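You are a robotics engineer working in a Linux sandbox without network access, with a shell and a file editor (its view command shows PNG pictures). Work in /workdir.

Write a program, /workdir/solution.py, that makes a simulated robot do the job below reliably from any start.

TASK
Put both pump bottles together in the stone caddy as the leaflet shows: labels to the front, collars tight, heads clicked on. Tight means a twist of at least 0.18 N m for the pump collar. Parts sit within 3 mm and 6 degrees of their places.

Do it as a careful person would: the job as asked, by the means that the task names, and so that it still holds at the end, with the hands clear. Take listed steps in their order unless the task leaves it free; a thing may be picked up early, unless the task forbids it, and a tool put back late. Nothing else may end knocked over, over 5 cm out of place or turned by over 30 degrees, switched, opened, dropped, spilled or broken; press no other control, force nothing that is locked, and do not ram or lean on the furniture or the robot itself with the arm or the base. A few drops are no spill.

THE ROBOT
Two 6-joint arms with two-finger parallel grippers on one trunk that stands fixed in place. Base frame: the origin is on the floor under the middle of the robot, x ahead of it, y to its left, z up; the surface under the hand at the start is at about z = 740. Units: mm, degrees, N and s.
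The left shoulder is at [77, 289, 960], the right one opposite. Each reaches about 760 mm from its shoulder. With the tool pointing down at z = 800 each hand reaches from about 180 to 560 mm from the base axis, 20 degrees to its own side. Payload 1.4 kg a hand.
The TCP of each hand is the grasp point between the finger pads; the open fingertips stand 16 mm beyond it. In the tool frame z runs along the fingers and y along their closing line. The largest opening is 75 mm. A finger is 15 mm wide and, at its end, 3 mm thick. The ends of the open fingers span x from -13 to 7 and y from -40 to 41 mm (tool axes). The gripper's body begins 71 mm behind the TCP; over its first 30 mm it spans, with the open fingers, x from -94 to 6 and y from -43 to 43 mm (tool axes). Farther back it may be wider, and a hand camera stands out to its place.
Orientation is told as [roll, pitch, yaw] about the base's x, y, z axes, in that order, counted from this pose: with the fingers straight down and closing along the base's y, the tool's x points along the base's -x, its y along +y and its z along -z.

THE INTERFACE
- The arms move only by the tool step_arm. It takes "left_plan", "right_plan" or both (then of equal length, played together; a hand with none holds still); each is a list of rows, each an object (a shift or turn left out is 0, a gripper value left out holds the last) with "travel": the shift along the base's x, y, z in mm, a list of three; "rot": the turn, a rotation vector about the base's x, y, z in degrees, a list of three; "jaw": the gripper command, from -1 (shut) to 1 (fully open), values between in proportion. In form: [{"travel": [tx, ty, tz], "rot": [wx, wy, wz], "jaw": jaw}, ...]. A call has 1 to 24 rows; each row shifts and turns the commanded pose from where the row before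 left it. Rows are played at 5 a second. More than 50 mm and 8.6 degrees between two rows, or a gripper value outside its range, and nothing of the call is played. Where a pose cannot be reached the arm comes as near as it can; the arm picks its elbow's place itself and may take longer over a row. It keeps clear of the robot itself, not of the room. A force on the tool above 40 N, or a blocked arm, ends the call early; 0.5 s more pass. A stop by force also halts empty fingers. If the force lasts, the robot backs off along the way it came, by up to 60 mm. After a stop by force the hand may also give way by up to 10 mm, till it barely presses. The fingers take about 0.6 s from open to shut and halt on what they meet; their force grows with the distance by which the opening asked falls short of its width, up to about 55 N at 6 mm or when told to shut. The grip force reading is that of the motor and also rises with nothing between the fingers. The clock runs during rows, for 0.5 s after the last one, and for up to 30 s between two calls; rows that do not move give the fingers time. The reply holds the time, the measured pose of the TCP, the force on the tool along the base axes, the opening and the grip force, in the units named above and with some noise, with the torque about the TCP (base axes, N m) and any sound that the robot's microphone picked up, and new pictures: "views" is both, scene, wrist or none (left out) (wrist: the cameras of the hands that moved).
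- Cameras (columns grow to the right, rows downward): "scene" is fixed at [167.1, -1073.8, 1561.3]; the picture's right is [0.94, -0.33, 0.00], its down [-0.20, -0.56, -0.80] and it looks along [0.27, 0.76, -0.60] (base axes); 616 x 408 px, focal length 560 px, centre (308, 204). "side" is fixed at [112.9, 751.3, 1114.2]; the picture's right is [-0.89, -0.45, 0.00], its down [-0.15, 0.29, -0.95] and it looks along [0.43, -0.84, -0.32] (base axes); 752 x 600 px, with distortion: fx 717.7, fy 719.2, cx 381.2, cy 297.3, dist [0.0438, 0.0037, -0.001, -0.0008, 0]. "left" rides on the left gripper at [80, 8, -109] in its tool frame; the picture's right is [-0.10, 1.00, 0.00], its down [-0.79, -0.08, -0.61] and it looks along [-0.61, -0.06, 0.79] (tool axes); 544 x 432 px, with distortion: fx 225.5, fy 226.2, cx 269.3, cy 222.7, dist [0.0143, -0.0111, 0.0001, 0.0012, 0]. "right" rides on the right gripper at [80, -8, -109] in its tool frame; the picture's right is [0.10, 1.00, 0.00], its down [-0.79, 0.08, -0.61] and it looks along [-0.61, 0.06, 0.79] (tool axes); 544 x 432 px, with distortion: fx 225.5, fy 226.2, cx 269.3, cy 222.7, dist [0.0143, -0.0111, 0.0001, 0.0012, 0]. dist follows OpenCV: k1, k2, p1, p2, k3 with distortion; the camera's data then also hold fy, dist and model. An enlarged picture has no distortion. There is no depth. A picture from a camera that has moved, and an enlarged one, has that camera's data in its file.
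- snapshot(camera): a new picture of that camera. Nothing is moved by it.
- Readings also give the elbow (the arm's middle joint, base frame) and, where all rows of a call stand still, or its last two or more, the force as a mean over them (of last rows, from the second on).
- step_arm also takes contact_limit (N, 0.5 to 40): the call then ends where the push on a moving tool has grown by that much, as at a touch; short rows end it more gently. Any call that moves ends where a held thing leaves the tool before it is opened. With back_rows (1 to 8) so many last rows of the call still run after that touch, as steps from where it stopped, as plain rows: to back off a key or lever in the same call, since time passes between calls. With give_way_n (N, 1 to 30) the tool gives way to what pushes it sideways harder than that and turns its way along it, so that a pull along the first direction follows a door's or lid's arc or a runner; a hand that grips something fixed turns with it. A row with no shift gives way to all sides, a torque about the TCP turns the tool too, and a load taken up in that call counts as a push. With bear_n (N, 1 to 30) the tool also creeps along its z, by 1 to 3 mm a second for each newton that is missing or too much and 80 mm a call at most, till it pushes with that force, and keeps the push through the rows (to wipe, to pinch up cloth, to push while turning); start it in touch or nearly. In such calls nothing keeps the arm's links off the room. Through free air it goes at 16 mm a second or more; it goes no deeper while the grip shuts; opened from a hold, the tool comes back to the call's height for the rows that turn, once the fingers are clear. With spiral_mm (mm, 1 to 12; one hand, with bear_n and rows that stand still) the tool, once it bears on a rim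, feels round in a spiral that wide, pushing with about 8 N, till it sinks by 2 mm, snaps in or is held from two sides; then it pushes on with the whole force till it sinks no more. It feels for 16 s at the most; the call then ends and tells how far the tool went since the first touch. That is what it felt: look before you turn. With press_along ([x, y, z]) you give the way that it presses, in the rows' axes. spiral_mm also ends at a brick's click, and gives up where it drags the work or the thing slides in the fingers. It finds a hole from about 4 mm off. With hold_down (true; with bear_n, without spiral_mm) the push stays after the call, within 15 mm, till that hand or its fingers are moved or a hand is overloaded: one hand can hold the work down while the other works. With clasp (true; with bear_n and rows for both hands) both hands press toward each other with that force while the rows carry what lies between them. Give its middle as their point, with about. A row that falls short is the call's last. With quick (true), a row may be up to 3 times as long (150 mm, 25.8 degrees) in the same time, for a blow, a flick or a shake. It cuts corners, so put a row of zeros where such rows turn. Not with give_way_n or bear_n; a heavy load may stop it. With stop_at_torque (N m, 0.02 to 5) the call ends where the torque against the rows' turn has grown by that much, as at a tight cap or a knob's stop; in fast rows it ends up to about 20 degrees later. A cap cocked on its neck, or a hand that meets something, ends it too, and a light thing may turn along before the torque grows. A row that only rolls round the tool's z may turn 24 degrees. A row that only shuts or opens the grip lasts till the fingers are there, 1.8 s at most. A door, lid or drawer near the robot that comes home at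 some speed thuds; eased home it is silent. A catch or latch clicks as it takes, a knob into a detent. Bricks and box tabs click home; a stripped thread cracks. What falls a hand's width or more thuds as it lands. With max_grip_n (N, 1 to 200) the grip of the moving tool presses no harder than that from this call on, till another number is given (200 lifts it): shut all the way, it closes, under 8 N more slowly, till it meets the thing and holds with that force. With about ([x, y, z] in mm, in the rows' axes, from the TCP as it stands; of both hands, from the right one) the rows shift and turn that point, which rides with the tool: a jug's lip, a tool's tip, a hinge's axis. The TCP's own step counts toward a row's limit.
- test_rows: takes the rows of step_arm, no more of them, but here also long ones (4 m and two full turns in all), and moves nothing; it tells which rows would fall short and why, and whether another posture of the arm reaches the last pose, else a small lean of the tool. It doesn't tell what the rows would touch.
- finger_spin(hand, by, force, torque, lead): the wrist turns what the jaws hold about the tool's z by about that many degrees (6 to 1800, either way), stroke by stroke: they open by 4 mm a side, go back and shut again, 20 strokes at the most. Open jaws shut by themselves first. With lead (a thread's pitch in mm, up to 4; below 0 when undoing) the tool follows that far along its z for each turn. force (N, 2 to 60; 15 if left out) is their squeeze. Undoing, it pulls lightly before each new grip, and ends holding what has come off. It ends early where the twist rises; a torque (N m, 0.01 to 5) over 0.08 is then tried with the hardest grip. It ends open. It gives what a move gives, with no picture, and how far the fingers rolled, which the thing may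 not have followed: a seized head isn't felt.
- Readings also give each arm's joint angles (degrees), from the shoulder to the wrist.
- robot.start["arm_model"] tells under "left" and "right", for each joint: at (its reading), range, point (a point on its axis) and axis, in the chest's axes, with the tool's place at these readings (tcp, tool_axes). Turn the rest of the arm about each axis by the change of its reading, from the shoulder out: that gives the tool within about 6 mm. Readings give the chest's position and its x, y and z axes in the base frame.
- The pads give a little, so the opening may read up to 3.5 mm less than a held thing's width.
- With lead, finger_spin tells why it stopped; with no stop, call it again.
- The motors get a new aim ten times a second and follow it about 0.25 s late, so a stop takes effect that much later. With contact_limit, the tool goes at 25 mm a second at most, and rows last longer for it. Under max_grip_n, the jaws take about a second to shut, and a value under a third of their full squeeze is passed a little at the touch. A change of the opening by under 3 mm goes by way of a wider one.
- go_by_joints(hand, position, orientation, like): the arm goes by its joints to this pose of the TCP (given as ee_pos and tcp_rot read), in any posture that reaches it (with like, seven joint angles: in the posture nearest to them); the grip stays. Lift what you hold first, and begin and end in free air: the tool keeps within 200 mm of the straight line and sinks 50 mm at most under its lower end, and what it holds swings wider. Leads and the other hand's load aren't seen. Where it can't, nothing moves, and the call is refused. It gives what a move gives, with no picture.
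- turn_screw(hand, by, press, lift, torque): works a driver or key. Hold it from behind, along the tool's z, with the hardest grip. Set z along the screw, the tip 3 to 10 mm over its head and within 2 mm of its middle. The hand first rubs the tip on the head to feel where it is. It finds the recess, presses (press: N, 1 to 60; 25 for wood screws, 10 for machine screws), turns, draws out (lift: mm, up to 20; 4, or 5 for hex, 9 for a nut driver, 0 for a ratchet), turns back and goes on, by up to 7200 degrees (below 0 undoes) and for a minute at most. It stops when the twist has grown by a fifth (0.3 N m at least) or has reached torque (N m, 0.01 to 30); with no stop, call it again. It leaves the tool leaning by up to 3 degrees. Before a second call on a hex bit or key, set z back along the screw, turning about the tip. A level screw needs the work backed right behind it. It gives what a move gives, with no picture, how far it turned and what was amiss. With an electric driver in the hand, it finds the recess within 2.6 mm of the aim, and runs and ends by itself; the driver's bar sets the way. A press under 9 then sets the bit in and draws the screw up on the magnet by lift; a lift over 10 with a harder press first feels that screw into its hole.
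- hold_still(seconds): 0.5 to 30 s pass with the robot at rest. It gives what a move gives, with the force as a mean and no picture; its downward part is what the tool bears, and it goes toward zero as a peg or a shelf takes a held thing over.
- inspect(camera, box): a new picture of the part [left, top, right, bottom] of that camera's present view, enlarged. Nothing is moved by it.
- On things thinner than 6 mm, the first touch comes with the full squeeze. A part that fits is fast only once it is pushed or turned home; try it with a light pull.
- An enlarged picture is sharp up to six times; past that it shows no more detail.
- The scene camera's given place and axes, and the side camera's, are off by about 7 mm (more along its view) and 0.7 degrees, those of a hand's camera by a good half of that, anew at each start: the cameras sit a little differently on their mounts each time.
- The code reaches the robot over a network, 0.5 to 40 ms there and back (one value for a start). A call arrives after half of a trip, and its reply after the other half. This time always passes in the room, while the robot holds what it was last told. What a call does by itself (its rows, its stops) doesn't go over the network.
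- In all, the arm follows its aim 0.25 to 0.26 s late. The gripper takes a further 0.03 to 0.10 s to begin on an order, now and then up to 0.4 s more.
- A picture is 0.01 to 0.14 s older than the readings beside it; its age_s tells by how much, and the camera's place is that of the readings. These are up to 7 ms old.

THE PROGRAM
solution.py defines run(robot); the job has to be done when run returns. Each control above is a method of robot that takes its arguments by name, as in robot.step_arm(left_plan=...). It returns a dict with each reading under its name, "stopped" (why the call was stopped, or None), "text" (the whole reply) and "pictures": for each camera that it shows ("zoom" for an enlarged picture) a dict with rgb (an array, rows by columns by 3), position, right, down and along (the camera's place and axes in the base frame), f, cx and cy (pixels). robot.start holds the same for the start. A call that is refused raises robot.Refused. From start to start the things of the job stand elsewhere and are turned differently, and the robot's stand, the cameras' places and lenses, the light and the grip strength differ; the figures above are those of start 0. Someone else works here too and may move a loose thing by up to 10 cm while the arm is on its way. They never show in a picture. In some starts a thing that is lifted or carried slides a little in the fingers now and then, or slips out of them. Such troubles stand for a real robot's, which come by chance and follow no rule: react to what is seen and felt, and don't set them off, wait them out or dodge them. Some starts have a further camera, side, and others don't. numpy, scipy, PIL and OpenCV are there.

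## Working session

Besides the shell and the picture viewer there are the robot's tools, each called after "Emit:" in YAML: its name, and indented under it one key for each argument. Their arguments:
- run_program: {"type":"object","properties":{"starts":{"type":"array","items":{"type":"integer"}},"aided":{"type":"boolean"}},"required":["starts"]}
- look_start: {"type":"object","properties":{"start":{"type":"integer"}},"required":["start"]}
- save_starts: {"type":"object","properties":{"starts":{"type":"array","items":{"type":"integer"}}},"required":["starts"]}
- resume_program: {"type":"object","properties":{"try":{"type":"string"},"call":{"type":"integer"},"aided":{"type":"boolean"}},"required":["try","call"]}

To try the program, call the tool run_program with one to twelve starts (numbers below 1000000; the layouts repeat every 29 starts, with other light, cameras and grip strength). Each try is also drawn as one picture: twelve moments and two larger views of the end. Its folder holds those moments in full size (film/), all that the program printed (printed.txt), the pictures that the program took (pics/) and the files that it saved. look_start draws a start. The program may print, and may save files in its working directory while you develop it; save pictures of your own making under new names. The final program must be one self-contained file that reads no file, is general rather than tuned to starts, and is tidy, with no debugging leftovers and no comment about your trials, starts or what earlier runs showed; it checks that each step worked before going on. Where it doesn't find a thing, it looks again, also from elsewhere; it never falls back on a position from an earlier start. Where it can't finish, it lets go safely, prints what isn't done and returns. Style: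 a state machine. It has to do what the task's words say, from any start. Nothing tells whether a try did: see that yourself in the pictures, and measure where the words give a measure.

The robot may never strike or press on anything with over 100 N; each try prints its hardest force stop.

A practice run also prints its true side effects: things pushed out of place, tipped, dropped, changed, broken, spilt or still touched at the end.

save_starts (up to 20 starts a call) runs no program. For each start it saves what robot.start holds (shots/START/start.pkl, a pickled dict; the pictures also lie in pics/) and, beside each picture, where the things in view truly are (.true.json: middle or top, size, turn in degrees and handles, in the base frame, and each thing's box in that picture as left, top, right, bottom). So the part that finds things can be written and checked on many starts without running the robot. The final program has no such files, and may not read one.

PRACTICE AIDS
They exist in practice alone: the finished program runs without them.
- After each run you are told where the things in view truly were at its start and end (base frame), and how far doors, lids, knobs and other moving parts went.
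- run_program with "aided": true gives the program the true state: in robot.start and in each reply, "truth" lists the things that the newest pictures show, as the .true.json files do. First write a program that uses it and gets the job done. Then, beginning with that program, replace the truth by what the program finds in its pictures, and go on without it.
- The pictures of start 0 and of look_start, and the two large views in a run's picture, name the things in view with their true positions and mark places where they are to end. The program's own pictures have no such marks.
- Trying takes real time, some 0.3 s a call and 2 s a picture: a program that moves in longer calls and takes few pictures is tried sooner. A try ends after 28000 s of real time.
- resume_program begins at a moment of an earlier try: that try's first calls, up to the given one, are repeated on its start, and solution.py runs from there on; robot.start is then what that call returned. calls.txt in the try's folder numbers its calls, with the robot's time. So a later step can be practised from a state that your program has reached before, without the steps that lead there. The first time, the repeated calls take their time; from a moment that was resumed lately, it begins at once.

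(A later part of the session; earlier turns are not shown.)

```bash
cd /workdir && cat src/55_plan.py
```

```text
# ---------------------------------------------------------------------------- planning

# A way to hold a thing: the height and the width at which it is gripped, the squeeze, how far the fingertips reach
# past that point, how much wider the fingers open, and how far the closing line may turn away from its x axis.
# A rough hold closes level, however the thing lies, at y in its frame; it only serves to get it out of a corner.
Hold = namedtuple("Hold", "height width force depth room skew rough y", defaults=[8, 14, 90, False, 0])
BOTTLE_HOLDS = [Hold(103.5, 34, 55), Hold(102, 34, 55, 5, 10), Hold(102, 34, 55, 8, 34, rough=True),
                Hold(48, 50, 55, 4, 14, rough=True), Hold(22, 50, 55, 4, 14, rough=True)]

# The first hold is the usual one, the others are for tight places. The stand is taken by its two holes.
HOLDS = {
    "amber": BOTTLE_HOLDS,
    "green": BOTTLE_HOLDS,
    "barrel": [Hold(96, 32.4, 50), Hold(96, 32.4, 50, 5, 10), Hold(76, 26.1, 50, 5, 10), Hold(46, 5.7, 50, 6, 12),
               Hold(25, 5.7, 50, 5, 12), Hold(9, 5.7, 50, 4, 12), Hold(12, 5.7, 50, 3, 24, rough=True),
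               Hold(82, 26.1, 50, 8, 36, rough=True)],
    "spring": [Hold(22, 16.8, 10), Hold(22, 16.8, 10, 5, 10), Hold(23.5, 16.8, 10, 3.5, 10),
               Hold(13, 16.8, 4, 6, 22, rough=True)],
    "piston": [Hold(35, 11.2, 25), Hold(42, 11.2, 25, 6, 10), Hold(5, 19.3, 25, 6, 10),
               Hold(24, 11.2, 15, 5, 48, rough=True)],
    "collar": [Hold(13, 41.4, 30), Hold(13, 41.4, 30, 5, 10), Hold(13, 41.4, 20, 8, 18, rough=True)],
    "head": [Hold(18, 34, 55, 8, 14, 30), Hold(18, 34, 55, 8, 10, 45), Hold(14, 34, 55, 7, 10, 45),
             Hold(14, 34, 20, 8, 16, rough=True), Hold(15, 34, 20, 8, 36, rough=True, y=-9)],
    "stand": [Hold(75, 50.5, 200, 8, 16.5, 0)],
}

# Heights of a part's foot above that of its bottle: when it is clear of what it goes into, when it meets the
# narrowest place on its way, when it is let go, and when it has come to rest. Then what it goes into, counted
# from the caddy up. A piston with no spring under it sinks to SUNK_HEIGHT.
Fitting = namedtuple("Fitting", "clear gate release seat host")
FITTINGS = {
    "amber": Fitting(24, 24, 0, 0, 0),
    "green": Fitting(24, 24, 0, 0, 0),
    "barrel": Fitting(108, 48, 25, 14, 1),
    "spring": Fitting(120, 120, 110, 82, 2),
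    "piston": Fitting(120, 120, 109, 108, 2),
    "collar": Fitting(156, 131, 101.5, 101.5, 4),
    "head": Fitting(156, 156, 152, 144.6, 4),
}
SUNK_HEIGHT = 82.0
TOPPLING = {"head": [(0.55, -0.835, 0), (-0.55, -0.835, 0)]}  # set down on its spout, a head falls on its side
FACING = BOTTLES + ("head",)
GRIP_TURNS, GRIP_LEANS = np.meshgrid(np.arange(0, 360, 6.0), np.r_[-156:157:6, 56, 58, 63], indexing="ij")
HOVER, SKIM = 40.0, 15.0
TRAVEL_ROOM = 28.0
JOINT_LEVERS = np.array([8.0, 8, 6, 4, 3, 2])
EASY, AWKWARD = 6.0, 9.0
HANDY_PLACES = [(380, -300), (380, 300), (330, 0), (460, -400), (460, 380), (440, -540)]

# Grips are tool poses in the thing's frame. A final move takes the thing to its place in a bottle or the caddy.
Picks = namedtuple("Picks", "arm hold grips costs")
Move = namedtuple("Move", "cost arm thing hold grip goal final")


@functools.lru_cache
def approaches(depth):
    """The closing line crosses the z axis at each turn, and the fingers lean about that line."""
    pad = shift(depth - FINGER_FRONT - 0.5, 0, depth - FINGER[0, 0])
    return spin(Z, GRIP_TURNS + 90) @ TOOL_DOWN @ spin(Y, -GRIP_LEANS) @ pad


def grips(hold, placed):
    return shift(0, hold.y, hold.height) @ (inv(pose(placed)) if hold.rough else np.eye(4)) @ approaches(hold.depth)


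def poor_view(grip):
    """The cost of how badly the hand's camera sees the foot of a thing in this grip."""
    lean = np.degrees(np.arctan2(-grip[..., Z, X], -grip[..., Z, Z]))
    return ((lean - 20) / 50) ** 2 + 4 * np.exp(-((lean + 33) / 18) ** 2)


def shortfall(value, comfortable, least):
    """A cost that rises from nothing at a comfortable value to one at the least that will do."""
    return np.where(value < least, np.inf, (np.maximum(comfortable - value, 0) / (comfortable - least)) ** 2)


def cheapest(moves):
    return min((move for move in moves if move and np.isfinite(move.cost)), key=lambda move: move.cost, default=None)


class Planner:
    """Chooses grips, places and ways.

    Table holds two corners of the part of it that may be used. Unrest adds chance to the costs, so that a grip
    that failed is not tried over and over.
    """

    def __init__(self, scene):
        self.scene, self.random = scene, np.random.default_rng(0)
        self.table, self.unrest = None, 0.0

    def strain(self, arm, tools, lift, gap, obstacles):
        """How near the arm comes to its limits, to obstacles and to the resting hand at each tool pose and above it.

        An open fingertip may brush the table, which the soft arm gives way to.
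        """
        joints = arm.joints_for(np.array([aloft(tools, height) for height in (0, lift / 2, lift)]))
        tips = place_balls(tools, hand_balls(round(gap))[:TIP_BALLS])
        cost = 4 * shortfall(arm.leeway(joints).min(0), 20, 2)
        cost += 3 * shortfall((tips[..., 2] - tips[..., 3]).min(-1) - TABLE, 4, -3.5)
        able = np.isfinite(cost)
        if able.any():
            balls, other = arm.balls(joints[:, able], gap), self.scene.other(arm)
            obstacles = obstacles + [other.berth(other.rest)]
            cost[able] += shortfall(self.scene.distances(balls[..., :TIP_BALLS, :], obstacles, 0).min((0, 2)), 5, 0.5)
            cost[able] += 4 * shortfall(self.scene.distances(balls[..., TIP_BALLS:, :], obstacles).min((0, 2)), 10, 1)
        return cost

    def room(self, arm):
        """How far the empty arm is from the nearest thing."""
        return self.scene.distances(arm.balls(arm.joints, arm.gap), self.scene.obstacles()).min()

    def screening(self, cameras, target, obstacles):
        """From nothing to one, how much the obstacles hide the target from a camera at each of these poses."""
        line = np.linspace(target, cameras[..., :3, 3], 16, axis=-2)
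        room = self.scene.distances(np.concatenate([line, 0 * line[..., :1]], -1), obstacles, 0).min(-1)
        return np.clip(0.4 - room / 16, 0, 1)

    def grip_costs(self, arm, thing, hold, placed, obstacles, lift=HOVER):
        tools = placed @ grips(hold, placed)
        allowed = (abs(wrap(2 * GRIP_TURNS)) <= 2 * hold.skew) & (tools[..., Z, Z] < 0.3)
        cost, itself = np.where(allowed, 0, np.inf), [(placed, thing.blocks)]
        if thing.kind == "stand":
            cost, itself = cost + 8 * shortfall(28 - abs(GRIP_LEANS - 21), 22, 0), []
        cost[allowed] += self.strain(arm, tools[allowed], lift, hold.width + hold.room, obstacles + itself)
        able = np.isfinite(cost)
        cameras = np.array([aloft(tools[able], height) for height in (0, HOVER)]) @ arm.camera.local
        cost[able] += 1.5 * self.screening(cameras, apply(placed, [0, 0, hold.height]), obstacles).sum(0)
        for waves in (GRIP_LEANS / 20, 4 * GRIP_TURNS * DEG):
            cost += self.unrest * (1 + np.sin(waves + self.random.uniform(0, 2 * math.pi))) / 2
        return cost + 4 * tools[..., Z, Y] ** 2 + (wrap(2 * GRIP_TURNS) / 80) ** 2 * (hold.skew < 90)

    def picks(self, thing, placed, obstacles, holds):
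        """The grips that can take the thing from a pose; of a round thing, only the best at each lean."""
        found = []
        for arm, hold in itertools.product(self.scene.arms, holds):
            cost = self.grip_costs(arm, thing, hold, placed, obstacles)
            cost += 1.5 * math.sqrt(HOLDS[thing.kind].index(hold)) + EASY * hold.rough
            keep = np.isfinite(cost) & ((cost == cost.min(0)) | (thing.kind in FACING))
            if keep.any():
                found.append(Picks(arm, hold, grips(hold, placed)[keep], cost[keep]))
        return found

    def all_picks(self, thing, ignore=None):
        return self.picks(thing, thing.pose, self.scene.obstacles([thing, ignore]), HOLDS[thing.kind])

    def is_awkward(self, thing):
        """Whether the thing would be hard to take once the bottles are in the way."""
        usual = self.picks(thing, thing.pose, self.scene.lasting(), HOLDS[thing.kind][:1])
        return all(picks.costs.min() > 4 for picks in usual)

    def fitting(self, thing, picks, socket):
        """The best way to take the part to its place with one of these grips."""
        fitting = FITTINGS[thing.kind]
        goals = socket @ spin(Z, np.arange(0, 360, 360 if thing.kind in FACING else 10))
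        lowered = goals @ shift(z=fitting.release)
        cost = picks.costs + poor_view(picks.grips) + self.strain(
            picks.arm, lowered[:, None] @ picks.grips, fitting.clear - fitting.release + 18,
            picks.hold.width + picks.hold.room, self.scene.obstacles([thing]))
        goal, grip = np.unravel_index(cost.argmin(), cost.shape)
        return Move(cost[goal, grip], picks.arm, thing, picks.hold, picks.grips[grip], goals[goal], True)

    def putting(self, thing, picks, goal):
        """The best way to put the thing down at the goal with one of these grips.

        The stand is heavy for its grip, so its way should be short and close to the table. Its two ends look
        alike, so it is never turned far enough for them to be mixed up.
        """
        arm, hold, all_grips, cost = picks
        cost = cost + self.strain(arm, goal @ all_grips, HOVER, hold.width + hold.room, self.scene.obstacles([thing]))
        grip = all_grips[cost.argmin()]
        if thing.kind == "stand" and cost.min() < np.inf:
            cost += norm(unscrew(inv(goal) @ thing.pose)) / 200 + EASY * (self.skim(arm, thing, grip, goal) is None)
            cost += 4 * shortfall(90 - self.scene.stand_turn(goal), 55, 20)
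        return Move(cost.min(), arm, thing, hold, grip, goal, False)

    def rocking(self, stand, all_picks, goal):
        """The best way to put the stand at the goal; where need be it is set on an edge, to rock onto its foot."""
        moves = []
        for tilt in range(-20, 21, 4):
            attitude = spin(Z, heading(goal[:3, X])) @ spin(X, tilt)
            placed = resting("stand", attitude, goal[:3, 3] + apply(attitude, stand.shape.middle))
            moves += [self.putting(stand, picks._replace(costs=picks.costs + abs(tilt) / 2), placed)
                      for picks in all_picks]
        return cheapest(moves)

    def homeward(self, stand, home, urgent):
        """The best way to put the stand back; if there is none and it is urgent, to a place from which there is."""
        all_picks, obstacles = self.all_picks(stand), self.scene.obstacles([stand])
        stops = (place for place in self.free_places(stand, stand.pose, [])
                 if self.rocking(stand, self.picks(stand, place, obstacles, HOLDS["stand"]), home))
        direct = self.rocking(stand, all_picks, home)
        if direct or not urgent:
            return direct
        return cheapest(self.putting(stand, picks, place) for place in stops for picks in all_picks)

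    def skim(self, arm, thing, grip, goal):
        """Postures that take a thing straight to the goal just above the table; None if that way is not free."""
        start, end = (placed @ shift(*thing.shape.middle) for placed in (thing.pose, goal))
        middles = [start @ screw(part * unscrew(inv(start) @ end)) for part in np.linspace(0, 1, 16)]
        way = np.array([resting(thing.kind, middle, middle[:3, 3], TABLE + SKIM) for middle in middles])
        obstacles = self.scene.obstacles([thing])
        room = self.scene.distances(place_balls(way, thing.balls), obstacles, 0).min(1)
        able = self.strain(arm, way @ grip, 0, FULL_GAP, obstacles).max() < np.inf
        return arm.joints_for(way @ grip) if able and room.min() > min(10, room[0] - 1, room[-1] - 1) else None

    def free_places(self, thing, attitude, keep_off):
        """Poses on the table, in several parts of it and at several turns, with room around them."""
        (near, right), (_, left) = self.table
        wishes = HANDY_PLACES + [thing.middle[:2]] * (thing.kind == "stand")
        spots = box(np.arange(near, max(601, wishes[-1][0]), 20), np.arange(right, left, 20), [0])
        obstacles = self.scene.obstacles([thing]) + self.scene.lasting() + keep_off
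        for turn in range(0, 360, 30):
            placed = resting(thing.kind, spin(Z, turn) @ attitude, np.zeros(2))
            points = spots[:, None] + apply(placed, thing.balls[:, :3])
            room = np.min([block_distance(apply(inv(frame), points), block) - thing.balls[:, 3]
                           for frame, blocks in obstacles for block in blocks], axis=(0, 2))
            cramped = 200 * shortfall(room, 60, 12) + 100 * shortfall(points[..., 0].min(1) - near, 40, 0)
            if np.isfinite(cramped).any():
                for spot in {np.argmin(cramped + norm(spots[:, :2] - wish, axis=1)) for wish in wishes}:
                    yield shift(*spots[spot]) @ placed

    def detour(self, thing, all_picks, socket, keep_off=()):
        """The best way to put the thing down where it can be gripped anew, and taken on to the socket if given.

        Where it cannot be taken on at once, it is best put where the next grip can come nearest to its top.
        A bottle whose label is not yet found is stood up.
        """
        present, attitude = thing.settled()
        downs = RESTS[thing.kind] + TOPPLING.get(thing.kind, [])
        attitudes = [attitude] + [pose(swing(unit(down), -UP)) for down in downs if down[Z] < present[Z]]
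        moves = [cheapest(self.putting(thing, picks, goal) for picks in all_picks)
                 for attitude in (attitudes if thing.is_read or socket is None else attitudes[-1:])
                 for goal in self.free_places(thing, attitude, list(keep_off))]
        best, obstacles = None, self.scene.obstacles([thing]) + self.scene.lasting()
        for move in sorted(filter(None, moves), key=lambda each: each.cost):
            if socket is None:
                return move
            if best and move.cost + 2.5 > best.cost:
                break
            following = self.picks(thing, move.goal, obstacles, HOLDS[thing.kind][:3 if move.goal[Z, Z] < -0.9 else 1])
            onward = cheapest(self.fitting(thing, picks, socket) for picks in following)
            regrips = [(picks.costs + angle(picks.grips[:, :3, Z], -UP) / 5).min() for picks in following]
            rest = onward.cost + 1.5 if onward else min(regrips, default=50) + 2 * AWKWARD
            best = cheapest([best, move._replace(cost=move.cost + rest)])
        return best

    def onward(self, thing, all_picks, socket, due):
        """The best move with one of these grips: straight to the socket if the part is due and that is easy."""
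        direct = cheapest(self.fitting(thing, picks, socket) for picks in all_picks
                          if due and thing.is_read and not picks.hold.rough)
        return direct if direct and direct.cost < EASY else cheapest([direct, self.detour(thing, all_picks, socket)])

    def clearing(self, thing, blocker):
        """The best way to move another thing out of the way, with the cost of the grip that this allows."""
        freed = self.all_picks(thing, blocker)
        if not freed:
            return None
        arm, hold, all_grips, costs = min(freed, key=lambda picks: picks.costs.min())
        balls = arm.balls(arm.joints_for(thing.pose @ all_grips[costs.argmin()]), hold.width + hold.room)
        keep_off = [(shift(*ball[:3]), [post(ball[3], -ball[3], ball[3])]) for ball in balls if ball[3] > 11]
        move = self.detour(blocker, self.all_picks(blocker), None, keep_off)
        return move and move._replace(cost=costs.min() + 0.2 * move.cost + (blocker.kind == "stand"))

    def plan(self, thing, socket, due):
        """The next move that gets a loose part on its way."""
        picks = self.all_picks(thing)
        least = min((each.costs.min() for each in picks), default=np.inf)
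        if least > EASY:
            clearing = cheapest(self.clearing(thing, other) for other in self.scene.loose()
                                if other is not thing and norm(other.middle - thing.middle) < 280)
            if clearing and clearing.cost + 2 < least:
                return clearing._replace(cost=clearing.cost + AWKWARD)
        return self.onward(thing, picks, socket, due)

    def replan(self, move, socket):
        """The best move for the held thing as it sits in the fingers; at the worst it is put down as it hangs."""
        _, arm, thing, hold, _, goal, final = move
        picks = Picks(arm, hold, inv(thing.local)[None], np.zeros(1))
        if thing.kind == "stand":
            return (goal is not None and self.rocking(thing, [picks], goal)) or self.detour(thing, [picks], None)
        return self.onward(thing, [picks], socket, final) or cheapest(
            self.putting(thing, picks, place) for place in self.free_places(thing, TOOL_DOWN @ thing.local, []))

    def stroke(self, thing, placed):
        """The arm and the grips, in their order, for the longest easy clockwise turn of a thing about its axis.

        With them come the numbers of those grips that are best entered and left from above.
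        """
        best, obstacles = (0, None, None), self.scene.obstacles([thing])
        hold, count = HOLDS[thing.kind][0], len(GRIP_TURNS)
        for arm in self.scene.arms:
            cost = self.grip_costs(arm, thing, hold, placed, obstacles, 10)
            entering = self.grip_costs(arm, thing, hold, placed, obstacles, 70)
            for first, lean in np.argwhere(cost < EASY):
                turns = (first - np.arange(count)) % count
                worst = np.maximum.accumulate(cost[turns, lean])
                worth = np.arange(count) * np.maximum.accumulate(entering[turns, lean] < np.inf) / (
                    1 + (worst / 4) ** 2 + ((GRIP_LEANS[0, lean] - 15) / 60) ** 2)
                if worth.max() > best[0]:
                    turns = turns[:worth.argmax() + 1]
                    entries = np.flatnonzero(entering[turns, lean] < entering[turns, lean].min() + 1.5)
                    best = (worth.max(), arm, grips(hold, placed)[turns, lean], entries)
        if not best[0]:
            raise Setback(f"no hand can turn the {thing.kind}")
        return best[1:]

    def lookout(self, candidates, target, normal):
        """Of arms with postures and their costs, the best free one that sees a point on a face with this normal."""
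        options, obstacles = [], self.scene.obstacles()
        screens = self.scene.obstacles([thing for thing in self.scene.known() if norm(thing.middle - target) < 1])
        for arm, joints, cost in candidates:
            cameras = arm.tool_at(joints) @ arm.camera.local
            seen, rays = apply(inv(cameras), [target])[:, 0], cameras[:, :3, 3] - target
            cost += (angle(rays, normal) / 50) ** 2 + ((norm(rays, axis=1) - 260) / 150) ** 2
            cost += (angle(seen, (0, -0.4, 1)) / 20) ** 4 + shortfall(arm.leeway(joints), 20, 5)
            best, other = np.argsort(cost)[:80], self.scene.other(arm)
            balls = arm.balls(joints[best], FULL_GAP)
            free = self.scene.distances(balls, obstacles + [other.berth(other.rest)], TABLE + 40).min(1) > 30
            cost = cost[best] + 20 * self.screening(cameras[best], target + 0.04 * rays[best], screens)
            options += [(each, arm, posture) for each, posture in zip(cost[free], joints[best][free])]
        best = min(options, key=lambda option: option[0], default=[np.inf])
        if best[0] == np.inf:
            raise Setback("there is no place to look from")
        return best[1:]

    def viewpoint(self, target, normal=UP):
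        """An arm and a posture, anywhere, from which to look at the target."""
        candidates = []
        for arm in self.scene.arms:
            joints = self.random.uniform((-50, -30, 30, 110, -60, -90), (50, 70, 140, 220, 60, 90), (4000, 6))
            joints[:, 0] += heading(target - SHOULDER[arm.name])
            joints[:, 3] -= joints[:, 1] + joints[:, 2]
            candidates.append((arm, joints, 0))
        return self.lookout(candidates, target, normal)

    def peek(self, arm, target):
        """A posture near the arm's present one from which to look at the target."""
        steps = self.random.normal(size=(4000, 6))
        joints = arm.joints + steps * (8, 15, 20, 20, 20, 25)
        return self.lookout([(arm, joints, 0.3 * (steps ** 2).sum(1))], target, UP)[1]

    def route(self, arm, goal, gap):
        """Postures that lead to the goal clear of everything, by a road map whose edges are tested when needed."""
        cargo, other = arm.held, self.scene.other(arm)
        obstacles = self.scene.obstacles([cargo]) + [other.berth(other.joints)]
        neighbour = other.balls(other.joints, other.gap)
        neighbour = neighbour[neighbour[:, 3] > 11]
        ends = np.array([arm.joints, goal])

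        def tilts(joints):
            return angle((arm.tool_at(joints) @ cargo.local)[..., :3, Z], UP)

        def room(joints):
            balls = arm.balls(joints, gap, cargo)
            big = balls[:, balls[0, :, 3] > 11][:, ::2, None]
            apart = (norm(big[..., :3] - neighbour[:, :3], axis=-1) - big[..., 3] - neighbour[:, 3]).min((1, 2))
            free = np.minimum(self.scene.distances(balls, obstacles).min(1), apart - 20)
            if cargo and cargo.kind not in PUMP_PARTS:
                free[tilts(joints) > tilts(ends).max() + 25] = -np.inf
            return free

        def is_free(joints):
            away = norm((joints[:, None] - ends) * JOINT_LEVERS, axis=2)
            return room(joints) >= np.minimum(TRAVEL_ROOM, (end_room - 1 + 0.15 * away).min(1))

        end_room = room(ends)
        along = np.linspace(*ends, 5)
        tools = arm.tool_at(along)
        if cargo:
            upright = (tools @ cargo.local)[:, :3, Z]
            for tool, axis, wanted in zip(tools, upright, np.linspace(upright[0], upright[-1], 5)):
                tool[:3, :3] = swing(axis, wanted) @ tool[:3, :3]
        raised = arm.joints_for(np.array([shift(z=lift) @ tools for lift in (30, 70, 120, 180)])).reshape(-1, 6)
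        scattered = self.random.normal(np.repeat(along, 16, 0) - (0, 15, 0, 0, 0, 0), (10, 15, 20, 20, 20, 20))
        nodes = np.vstack([raised, scattered, arm.rest])
        nodes = nodes[arm.leeway(nodes) > 1]
        nodes = np.vstack([ends, nodes[is_free(nodes)]])
        lengths = norm((nodes[:, None] - nodes) * JOINT_LEVERS, axis=2) + 60
        tested = set()
        for _ in range(400):
            following = dijkstra(lengths, indices=1, return_predecessors=True)[1]
            if following[0] < 0:
                break
            path = [0]
            while path[-1] != 1:
                path.append(following[path[-1]])
            for a, b in zip(path, path[1:]):
                if (a, b) not in tested and not is_free(np.linspace(nodes[a], nodes[b], int(lengths[a, b] / 18))).all():
                    lengths[a, b] = lengths[b, a] = np.inf
                    break
                tested.add((a, b))
            else:
                return nodes[path[1:]]
        raise Setback(f"the {arm.name} arm has no free way")
```

```bash
cd /workdir && sed -n '215,330p' src/50_rig.py; sed -n 1,150p src/40_belief.py
```

```text
            return fit
        head.turn_frame(best.phase + best.step[5])
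        head.loosen((0, 0, 0, 0, 0, 5))
        return self.trial(picture, head)

    def sight(self, picture, thing):
        """True if the thing is seen about where it should be, False if it is not, None if the picture does not tell."""
        fit = self.trial(picture, thing)
        if thing.kind == "head" and not any(thing is arm.held for arm in self.scene.arms):
            fit = self.find_spout(picture, thing, fit)
        doubt = self.doubt(picture.camera, thing)
        if fit.share < 0.2:
            if fit.share > 0.08 and fit.match > 0.8 and fit.surprise < 6 and doubt < 2:
                fit.absorb()
            return None
        if fit.match < 0.45 or fit.surprise > 30:
            return False
        if fit.match < (thing.shape.sure if doubt < 8.5 else thing.shape.clear):
            return None
        fit.absorb()
        return True

    def doubt(self, camera, thing):
        """The greatest standard deviation of the thing's middle across the camera's line of sight."""
        sight = apply(inv(thing.pose), camera.pose[:3, 3]) - thing.shape.middle
        carry = carried(pose(swing(UP, sight), thing.shape.middle))[:2]
        return math.sqrt(np.linalg.eigvalsh(carry @ self.belief.spread(camera, thing) @ carry.T)[-1])

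    def in_view(self, camera, thing):
        """The points of the thing's outline that the camera should see, and their share of the whole."""
        placed = inv(camera.pose) @ thing.pose
        points, _, outer = thing.shape.contour(inv(placed)[:3, 3], 80)
        local = apply(placed, points[outer])
        pixels = camera.f * local[:, :2] / np.maximum(local[:, 2:], 1) + camera.centre
        seen = (local[:, 2] > 30) & (pixels > 0).all(1) & (pixels < camera.size).all(1)
        seen[seen] = ~self.scene.occlusion(camera, thing.kind, thing.middle, [thing])(local[seen])
        return apply(camera.pose, local[seen]), seen.sum() / max(len(seen), 1)

    def close_up(self, camera, things, least=0.15):
        """An enlarged picture of those of the things of which enough is in view, or None."""
        views = [(thing, *self.in_view(camera, thing)) for thing in things]
        shown = [(thing, points) for thing, points, share in views if share > least]
        if not shown:
            return None
        return self.rig.picture(camera, np.vstack([points for _, points in shown]),
                                5 + 3 * max(self.doubt(camera, thing) for thing, _ in shown))

    def look(self, camera, *things, also=()):
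        """One enlarged picture of the things, with a verdict on each; the others are measured if they show."""
        picture = self.close_up(camera, things)
        if not picture:
            return [None] * len(things)
        for thing in also:
            self.sight(picture, thing)
        return [self.sight(picture, thing) for thing in things]

    def seek(self, arm, thing):
        """The verdict of a hand's camera on a thing; a loose one that is not seen at once is sought farther afield."""
        seen = self.look(arm.camera, thing)[0]
        if seen is False and not thing.parent:
            arm.wobble.loosen(6 * WOBBLE)
            thing.stir(7, 3)
            return bool(self.look(arm.camera, thing)[0])
        return seen

    def gauge(self, cameras, thing, socket, heights, guides):
        """Puts a part at that of the heights in the socket at which it is seen best, and gives the verdict on it.

        The first height is the one that is expected. The guides are things nearby that show where the socket is.
        Against a picture that shows the place empty, only a clear sight counts.
        """
        turn = spin(Z, heading((inv(socket.pose) @ thing.pose)[:3, X]))
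        span = np.vstack([apply(socket.pose @ shift(z=z), thing.shape.points) for z in heights])
        span = span[span[:, 2] > span[:, 2].max() - 130]
        pictures = list(filter(None, (self.rig.picture(camera, span, 10) for camera in cameras)))
        for picture, guide in itertools.product(pictures, guides):
            self.sight(picture, guide)

        def evidence(height):
            thing.put(socket, shift(z=height) @ turn, (0.7, 0.7, 1.3, 1.5, 1.5, 3))
            fits = [self.trial(picture, thing) for picture in pictures]
            return 0.2 * (height == heights[0]) + sum(fit.match - thing.shape.sure + 0.05 - 0.01 * fit.surprise
                                                      for fit in fits if fit.share > 0.2)

        if evidence(heights[0]) < 0.6:
            evidence(max(heights, key=evidence))
        verdicts = [self.sight(picture, thing) for picture in pictures]
        if False not in verdicts:
            return verdict(verdicts)
        return any(self.trial(picture, thing).match > thing.shape.clear
                   for picture in itertools.compress(pictures, verdicts))

    def find_held(self, arm):
        """Measures how the held thing sits in the fingers, where it may have slid or swung; False if it is gone."""
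        thing, pad = arm.held, shift(*PAD)
        thing.loosen((1.5, 0.3, 1.5, 0.5, 4, 0.5), arm.tool.pose @ pad)
        seen = self.look(arm.camera, thing)[0]
        if seen:
            return True
        thing.loosen((5, 1, 5, 4, 8, 4), arm.tool.pose @ pad)
        believed = thing.local
        swung = {degrees: pad @ spin(Y, degrees) @ inv(pad) @ believed for degrees in range(-105, 106, 15)}
        picture = self.rig.picture(arm.camera, np.vstack([apply(arm.tool.pose @ local, thing.shape.points)
                                                          for local in swung.values()]), 10)

        def match(degrees):
            thing.local = swung[degrees]
            fit = self.trial(picture, thing)
            return fit.match * min(fit.share / 0.4, 1) - abs(degrees) / 1000 - 0.1 * bool(degrees)

        if picture and match(max(swung, key=match)) > 0.6 and self.sight(picture, thing):
            return True
        thing.local = believed
        return seen is None


# ---------------------------------------------------------------------------- belief

WOBBLE = np.array([0.8, 0.8, 0.8, 0.25, 0.25, 0.25])
WOBBLE_RANGE = 50.0


def variances(spread):
    return np.diag(np.square(np.asarray(spread, float)))


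class Belief:
    """An error-state Kalman filter over a tree of frames."""

    def __init__(self):
        self.frames, self.covariance = [], np.zeros((0, 0))

    def enrol(self, frame, spread):
        first = len(self.covariance)
        self.frames.append(frame)
        self.covariance = np.pad(self.covariance, (0, 6))
        self.covariance[first:, first:] = variances(spread)
        return slice(first, first + 6)

    def between(self, origin, frame):
        """The pose of a frame seen from another (None is the room), and its slopes by the state."""
        if origin is None:
            return frame.pose, frame.slopes()
        placed = inv(origin.pose) @ frame.pose
        return placed, frame.slopes() - carried(placed) @ origin.slopes()

    def spread(self, origin, frame):
        slopes = self.between(origin, frame)[1]
        return slopes @ self.covariance @ slopes.T

    def absorb(self, origin, frame, step, information, floor):
        """Takes in a best estimate of the pose between two frames, made with a prior widened by the floor."""
        placed, slopes = self.between(origin, frame)
        shared = self.covariance @ slopes.T
        spread = slopes @ shared
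        loose = inv(spread + floor)
        aim = placed @ screw(spread @ loose @ step)
        for _ in range(3):
            change = shared @ loose @ step
            for other in self.frames:
                other.nudge(change[other.block])
            step = unscrew(inv(frame.pose) @ origin.pose @ aim)
        self.covariance -= shared @ information @ inv(np.eye(6) + (spread + floor) @ information) @ shared.T
        self.covariance = (self.covariance + self.covariance.T) / 2

    def expect(self, origin, frame, placed, spread, pivot=np.eye(4)):
        """Takes in that a frame must have about this pose in another, with a spread at the pivot in it."""
        floor = 1e-4 * np.eye(6)
        information = carried(pivot).T @ inv(variances(spread)) @ carried(pivot)
        miss = unscrew(inv(frame.pose) @ origin.pose @ placed)
        step = np.linalg.solve(information + inv(self.spread(origin, frame) + floor), information @ miss)
        self.absorb(origin, frame, step, information, floor)


class Frame:
    """A pose in a parent frame (None is the room) that is known within some spread."""

    def __init__(self, belief, parent, local, spread):
        self.belief, self.parent, self.local = belief, parent, local
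        self.block = belief.enrol(self, spread)

    @property
    def pose(self):
        return self.parent.pose @ self.local if self.parent else self.local

    def own_slopes(self):
        return np.eye(6)

    def slopes(self):
        """The step of this frame, in its own axes, per unit of each state."""
        slopes = np.zeros((6, len(self.belief.covariance)))
        slopes[:, self.block] = self.own_slopes()
        return slopes + carried(self.local) @ self.parent.slopes() if self.parent else slopes

    def nudge(self, step):
        self.local = self.local @ screw(step)

    def loosen(self, spread, axes=None):
        """Adds doubt, in the frame's own axes or along and about those of the given pose."""
        carry = np.eye(6) if axes is None else carried(inv(axes) @ self.pose)
        self.belief.covariance[self.block, self.block] += carry @ variances(spread) @ carry.T

    def fade(self, keep):
        self.belief.covariance[self.block] *= keep
        self.belief.covariance[:, self.block] *= keep

    def attach(self, parent):
        """From now on the frame rides on this parent, from where it is."""
        self.local, slopes = self.belief.between(parent, self)
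        self.parent = parent
        covariance = self.belief.covariance
        covariance[self.block] = slopes @ covariance
        covariance[:, self.block] = covariance @ slopes.T


class Linkage(Frame):
    """The chain of joints from shoulder to tool; its states are the errors of the joint readings."""

    def __init__(self, belief, parent, joints):
        self.joints, self.offsets = joints, np.zeros(6)
        super().__init__(belief, parent, forward(joints), (0.8, 0.8, 1.2, 2.2, 2.2, 2.2))

    def own_slopes(self):
        steps = inv(self.local) @ forward(self.joints + self.offsets + 0.1 * np.eye(6))
        return 10 * np.c_[steps[:, :3, 3], rotvec(steps)].T

    def nudge(self, step):
        self.offsets = self.offsets + step
        self.bend(self.joints)

    def bend(self, joints):
        self.joints, self.local = joints, forward(joints + self.offsets)


class Camera(Frame):
    def __init__(self, belief, parent, local, spread, name, data):
        super().__init__(belief, parent, local, spread)
        self.name, self.f, self.centre = name, data["f"], np.array([data["cx"], data["cy"]])
        self.size = np.array(np.shape(data["rgb"])[1::-1])


class Arm:
    """An arm as its motors read it, and where its tool and its camera are believed to be.

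    Overbend is how much more its wrist has been felt to be bent than it reads.
    """

    def __init__(self, belief, name, start):
        self.name, self.gap, self.held, self.squeezing = name, start[name + "_finger_gap"], None, False
        self.shoulder = shift(*SHOULDER[name])
        self.rest = np.array([10.0 * SIDE[name], -20, 115, 75, 0, 0])
        read, picture = self.reading(start), start["pictures"][name]
        self.mount = inv(read) @ camera_pose(picture)
        self.base = Frame(belief, None, self.shoulder, (6, 6, 6, 0.8, 0.8, 0.8))
        self.linkage = Linkage(belief, self.base, inverse(inv(self.shoulder) @ read))
        self.wobble = Frame(belief, self.linkage, np.eye(4), WOBBLE)
        self.tool = Frame(belief, self.wobble, np.eye(4), (2, 2, 2, 0.6, 0.6, 0.6))
        self.camera = Camera(belief, self.tool, self.mount, (3.5, 3.5, 4.5, 0.35, 0.35, 0.35), name, picture)
        self.aim, self.overbend = self.joints, 0.0

    @property
    def joints(self):
        return self.linkage.joints

    def reading(self, reply):
        turn = Rotation.from_euler("xyz", reply[self.name + "_tcp_rot"], degrees=True).as_matrix()
```

```bash
cd /workdir; grep -hoE "(crack|thud|snap|click)[a-z ]*" runs/04[79]_start*/log.txt | sort | uniq -c; grep -n "stop_at_torque" runs/049_start4000/log.txt | grep -i "stopped" | cut -c1-330
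```

```text
     46 snap
      2 snap 
      1 thud 
1049:[487 t580 c87]     right 6 rows [ 1.   0.3 -0.1] {'stop_at_torque': 0.3} -> [466.3 -71.7 867.4] F [ 0.7 -0.8  0. ] T [0.01, 0.01, 0.01] gap 41.4 30.3 STOP stopped in row 5 (right hand): the torque grew by the amount asked; the commanded pose is now the measured one right joints allow a turn about the tool's z of: [40.0, -20
1055:[493 t590 c87]     right 20 rows [-0.9  0.  -0.1] {'stop_at_torque': 0.35} -> [466.6 -75.4 868. ] F [2.7 0.2 1.6] T [0.04, 0.04, -0.02] gap 40.9 29.8 STOP stopped in row 6 (right hand): the torque grew by the amount asked; the commanded pose is now the measured one right joints allow a turn about the tool's z of: [210.0, -2
1201:[573 t736 c92]     left 24 rows [ 3.   6.3 -0.8] {'stop_at_torque': 0.3} -> [462.6  30.7 866.4] F [-2.1  2.6  0.5] T [0.0, 0.0, 0.0] gap 41.1 29.9 STOP stopped in row 9 (left hand): the torque grew by the amount asked; the commanded pose is now the measured one left joints allow a turn about the tool's z of: [150.0, -90.0] 
1205:[577 t742 c92]     left 20 rows [-0.8  1.5 -0.9] {'stop_at_torque': 0.35} -> [463.5  29.  867. ] F [ 2.9 -2.4  1.3] T [0.02, 0.05, 0.05] gap 40.7 30.2 STOP stopped in row 5 (left hand): the torque grew by the amount asked; the commanded pose is now the measured one left joints allow a turn about the tool's z of: [200.0, -40
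```

```bash
cd /workdir && grep -n '#' src/10_shapes.py src/20_vision.py | cut -c1-170; cat dev/build.py; python dev/build.py; python dev/lint.py | grep -v "unused local" | head; grep -nE "open\(|print\(|truth|pickle|import " solution.py
```

```text
src/10_shapes.py:1:# ---------------------------------------------------------------------------- shapes
src/10_shapes.py:50:    detail = 2.5  # the longest step by which it may be sought
src/10_shapes.py:51:    tries = 3  # from how many starts it is fitted
src/10_shapes.py:52:    worth = 30  # the number of independent points on its contour
src/10_shapes.py:53:    sure = 0.6  # the part of its outline that has to be found where it is expected
src/10_shapes.py:54:    clear = 0.8  # the same, where its place is in doubt
src/10_shapes.py:188:# The ways in which a thing can rest, as the direction in it that then points down. It is laid out in the first.
src/10_shapes.py:203:ROCKING = {"barrel": 3.0}  # the degrees by which a thing's tilt may differ from that of its rest
src/10_shapes.py:213:# For keeping clear, a thing is a few blocks with rounded corners along its own z axis.
src/20_vision.py:1:# ---------------------------------------------------------------------------- pictures
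#!/usr/bin/env python3
"""build.py [extra dev files...]  -> solution.py (no args: the clean final program)"""
import glob,sys
s=''.join(open(f).read() for f in sorted(glob.glob('/workdir/src/*.py'))).rstrip('\n')+'\n'
for f in sys.argv[1:]: s+='\n\n'+(open(f).read() if f.endswith('.py') else f)+'\n'
compile(s,'solution.py','exec');open('/workdir/solution.py','w').write(s);print(len(s.splitlines()),'lines')
2747 lines
unused globals {'run'}
attrs never stored ['as_rotvec', 'equations', 'as_matrix', '_replace', 'from_matrix', 'neighbors', 'Refused', 'simplices', 'from_euler', 'step_arm', 'go_by_joints', 'nsimplex', 'snapshot', 'inspect', 'as_euler']
attrs never loaded []
lines 2747 >120: 0 >130: 0 max 120
9:import contextlib
10:import copy
11:import functools
12:import itertools
13:import math
14:from collections import Counter, namedtuple
16:import cv2
17:import numpy as np
18:from scipy.sparse.csgraph import dijkstra
19:from scipy.spatial import ConvexHull
20:from scipy.spatial.transform import Rotation
1286:    def open(self, arm, gap):
2215:                print(f"Setback in {state.__name__}: {setback}.")
2281:        self.rig.open(arm, hold.width + 0.85 * hold.room)
2445:            self.rig.open(arm, hold.width + hold.room)
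2640:            self.rig.open(arm, hold.width + hold.room)
2691:            self.rig.open(arm, arm.gap + 12)
2733:        print("Not done: " + "; ".join(undone) + "." if undone else "Both pump bottles are put together.")
```

```bash
cd /workdir && cp solution.py old/solution_v12.py; grep -l thud runs/04[79]_start*/log.txt; grep -nE -B6 -A3 "SETBACK" runs/049_start4010/log.txt | cut -c1-260; grep -nE "MOVE|SEAT" runs/049_start4010/log.txt | cut -c1-150 | head -30
```

```text
runs/049_start4010/log.txt
1192-[535 t669 c81]     left 1 rows [0 0 0] {'max_grip_n': 55} -> [347.9 327.9 761.5] F [0.2 1.1 0.3] T [0.04, 0.03, 0.02] gap 32.5 55.8  left joints allow a turn about the tool's z of: [80.0, -170.0]
1193-[536 t670 c81]     left 4 rows [ 0.7 -0.2 39.7]  -> [346.3 327.2 801.7] F [-0.5  1.4 -1.3] T [-0.01, -0.05, -0.04] gap 32.5 56.1  left joints allow a turn about the tool's z of: [80.0, -170.0]
1194-[537 t670 c81]   fit 429 left head m1.00 s0.79 x0 step [-0.4  0.1  0.5 -0.3  0.1  0.3] scale 7.8
1195-[537 t670 c81]        head at [341.3 332.4 793.2] tilt 0.5 yaw -123.4
1196-[537 t670 c81] == carry
1197-[538 t674 c81]     left 16 rows [  67.6 -338.3  144.3]  -> [458.9 116.3 957.5] F [ 6.  -1.7  0.3] T [0.02, 0.04, 0.02] gap 0.1 43.2 STOP stopped in row 13 (left hand): the held thing left the tool; the commanded pose is now the measured one left joints al
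1198:[538 t674 c81] SETBACK carry the left arm was stopped: stopped in row 13 (left hand): the held thing left the tool; the commanded pose is now the measured one
1199-[538 t674 c81] == recover
1200-[540 t675 c81]     left 1 rows [0 0 0]  -> [458.7 116.1 957.3] F [ 1.1 -0.5  0.3] T [-0.07, 0.02, -0.02] gap 0.1 43.2  left joints allow a turn about the tool's z of: [60.0, -170.0]
1201-[541 t676 c81]     left 1 rows [0 0 0]  -> [458.8 116.2 957.3] F [ 0.1 -0.4  0.6] T [-0.03, 0.01, 0.02] gap 11.9 0.0  left joints allow a turn about the tool's z of: [60.0, -170.0]
124:[60 t34 c25] MOVE amber amber left hold 0 cost 0.23 final True lean 42.0 from [521. 122. 794.] to [517. -34.] pick [-30.  49.  69.  54. -41. -80.]
192:[94 t70 c26] SEAT amber [ 0.8 -0.1  0.2 -0.2 -0.2 -0. ] tilt 0.28 False
194:[94 t70 c27] MOVE green green left hold 0 cost 0.05 final True lean 24.0 from [573. 241. 794.] to [414. -19.] pick [ -8.  48.  66.  45. -11. -30.]
259:[125 t101 c29] SEAT green [ 0.3  0.3  0.2  0.2 -0.3 -0.2] tilt 0.31 False
261:[125 t101 c30] MOVE barrel amber right hold 0 cost 0.47 final True lean 54.0 from [ 332. -337.  752.] to [516. -34.] pick [ 18.  48. 101.  49.  20
331:[160 t140 c32] SEAT barrel [-0.2 -0.4 13.7 -0.3  0.2 -0.5] tilt 0.33 False
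333:[160 t140 c33] MOVE barrel green right hold 0 cost 1.36 final True lean 78.0 from [ 440. -377.  752.] to [413. -20.] pick [-15.  58.  68.  55.  -1
394:[191 t177 c35] SEAT barrel [-0.1  0.  14.  -0.   0.3 -0.4] tilt 0.34 False
396:[191 t177 c38] MOVE spring amber right hold 0 cost 0.07 final True lean 24.0 from [ 505. -167.  753.] to [515. -33.] pick [21. 44. 92. 26. 21. 55.
502:[222 t214 c50] SEAT spring [  0.   0.  82.   0.   0. -40.] tilt 0.0 False
504:[222 t214 c51] MOVE spring green right hold 0 cost 0.05 final True lean 12.0 from [ 449. -185.  753.] to [413. -19.] pick [ 19.  38. 102.  31. -11
609:[251 t253 c62] SEAT spring [  0.    0.   82.    0.    0.  150.4] tilt 0.0 False
611:[251 t253 c63] MOVE piston amber right hold 0 cost 0.57 final True lean 24.0 from [ 313. -229.  764.] to [515. -33.] pick [ 24.   6. 148.   6.  21
680:[279 t288 c65] SEAT piston [  -0.3    0.1  107.5   -0.3   -0.  -110.3] tilt 0.29 False
682:[279 t288 c66] MOVE piston green right hold 0 cost 0.47 final True lean 18.0 from [ 573. -160.  764.] to [413. -19.] pick [17. 57. 64. 37.  8. 22.
752:[308 t315 c68] SEAT piston [   0.6    0.4  108.2   -0.4   -0.1 -120. ] tilt 0.31 False
754:[308 t315 c70] MOVE collar amber right hold 0 cost 0.74 final True lean 30.0 from [341. 171. 755.] to [515. -33.] pick [65. 62. 61. 33. 25. 51.]
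857:[346 t362 c73] SEAT collar [   0.2   -0.1  101.3   -0.3   -0.6 -150.9] tilt 0.5 False
940:[404 t478 c74] SEAT collar [   0.2    0.1   95.3   -0.1    0.6 -151.2] tilt 0.43 True
942:[404 t478 c75] MOVE collar green right hold 0 cost 0.58 final True lean 18.0 from [331.  93. 755.] to [414. -20.] pick [58. 48. 85. 24.  8. 23.]
1018:[436 t513 c77] SEAT collar [  0.5   0.2 101.8   0.4   0.1 169.6] tilt 0.27 False
1099:[493 t626 c78] SEAT collar [ -0.    0.2  95.7  -0.1   0.1 169. ] tilt 0.05 True
1101:[493 t626 c79] MOVE head amber right hold 0 cost 0.27 final True lean 42.0 from [429. 216. 752.] to [514. -35.] pick [60. 65. 61.  9. 17. 18.]
1178:[527 t658 c81] SEAT head [ -0.   -0.6 144.7  -1.7   0.3   0.1] tilt 1.72 True
1180:[527 t658 c81] MOVE head green left hold 0 cost 0.14 final True lean 30.0 from [343. 332. 752.] to [413. -18.] pick [ 12.  17. 145.  -3.  21.  39
1219:[552 t677 c86] MOVE head green left hold 1 cost 7.04 final False lean 54.0 from [580. 257. 751.] to [347. 137.] pick [  2.  47.  96.  13.   5. -9
1256:[575 t707 c88] MOVE head green right hold 0 cost 0.76 final True lean 24.0 from [355. 123. 751.] to [413. -18.] pick [53. 54. 75. 37. -1. 98.]
1330:[612 t748 c90] SEAT head [  0.3  -0.1 145.2  -0.   -0.4  -0. ] tilt 0.38 True
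```

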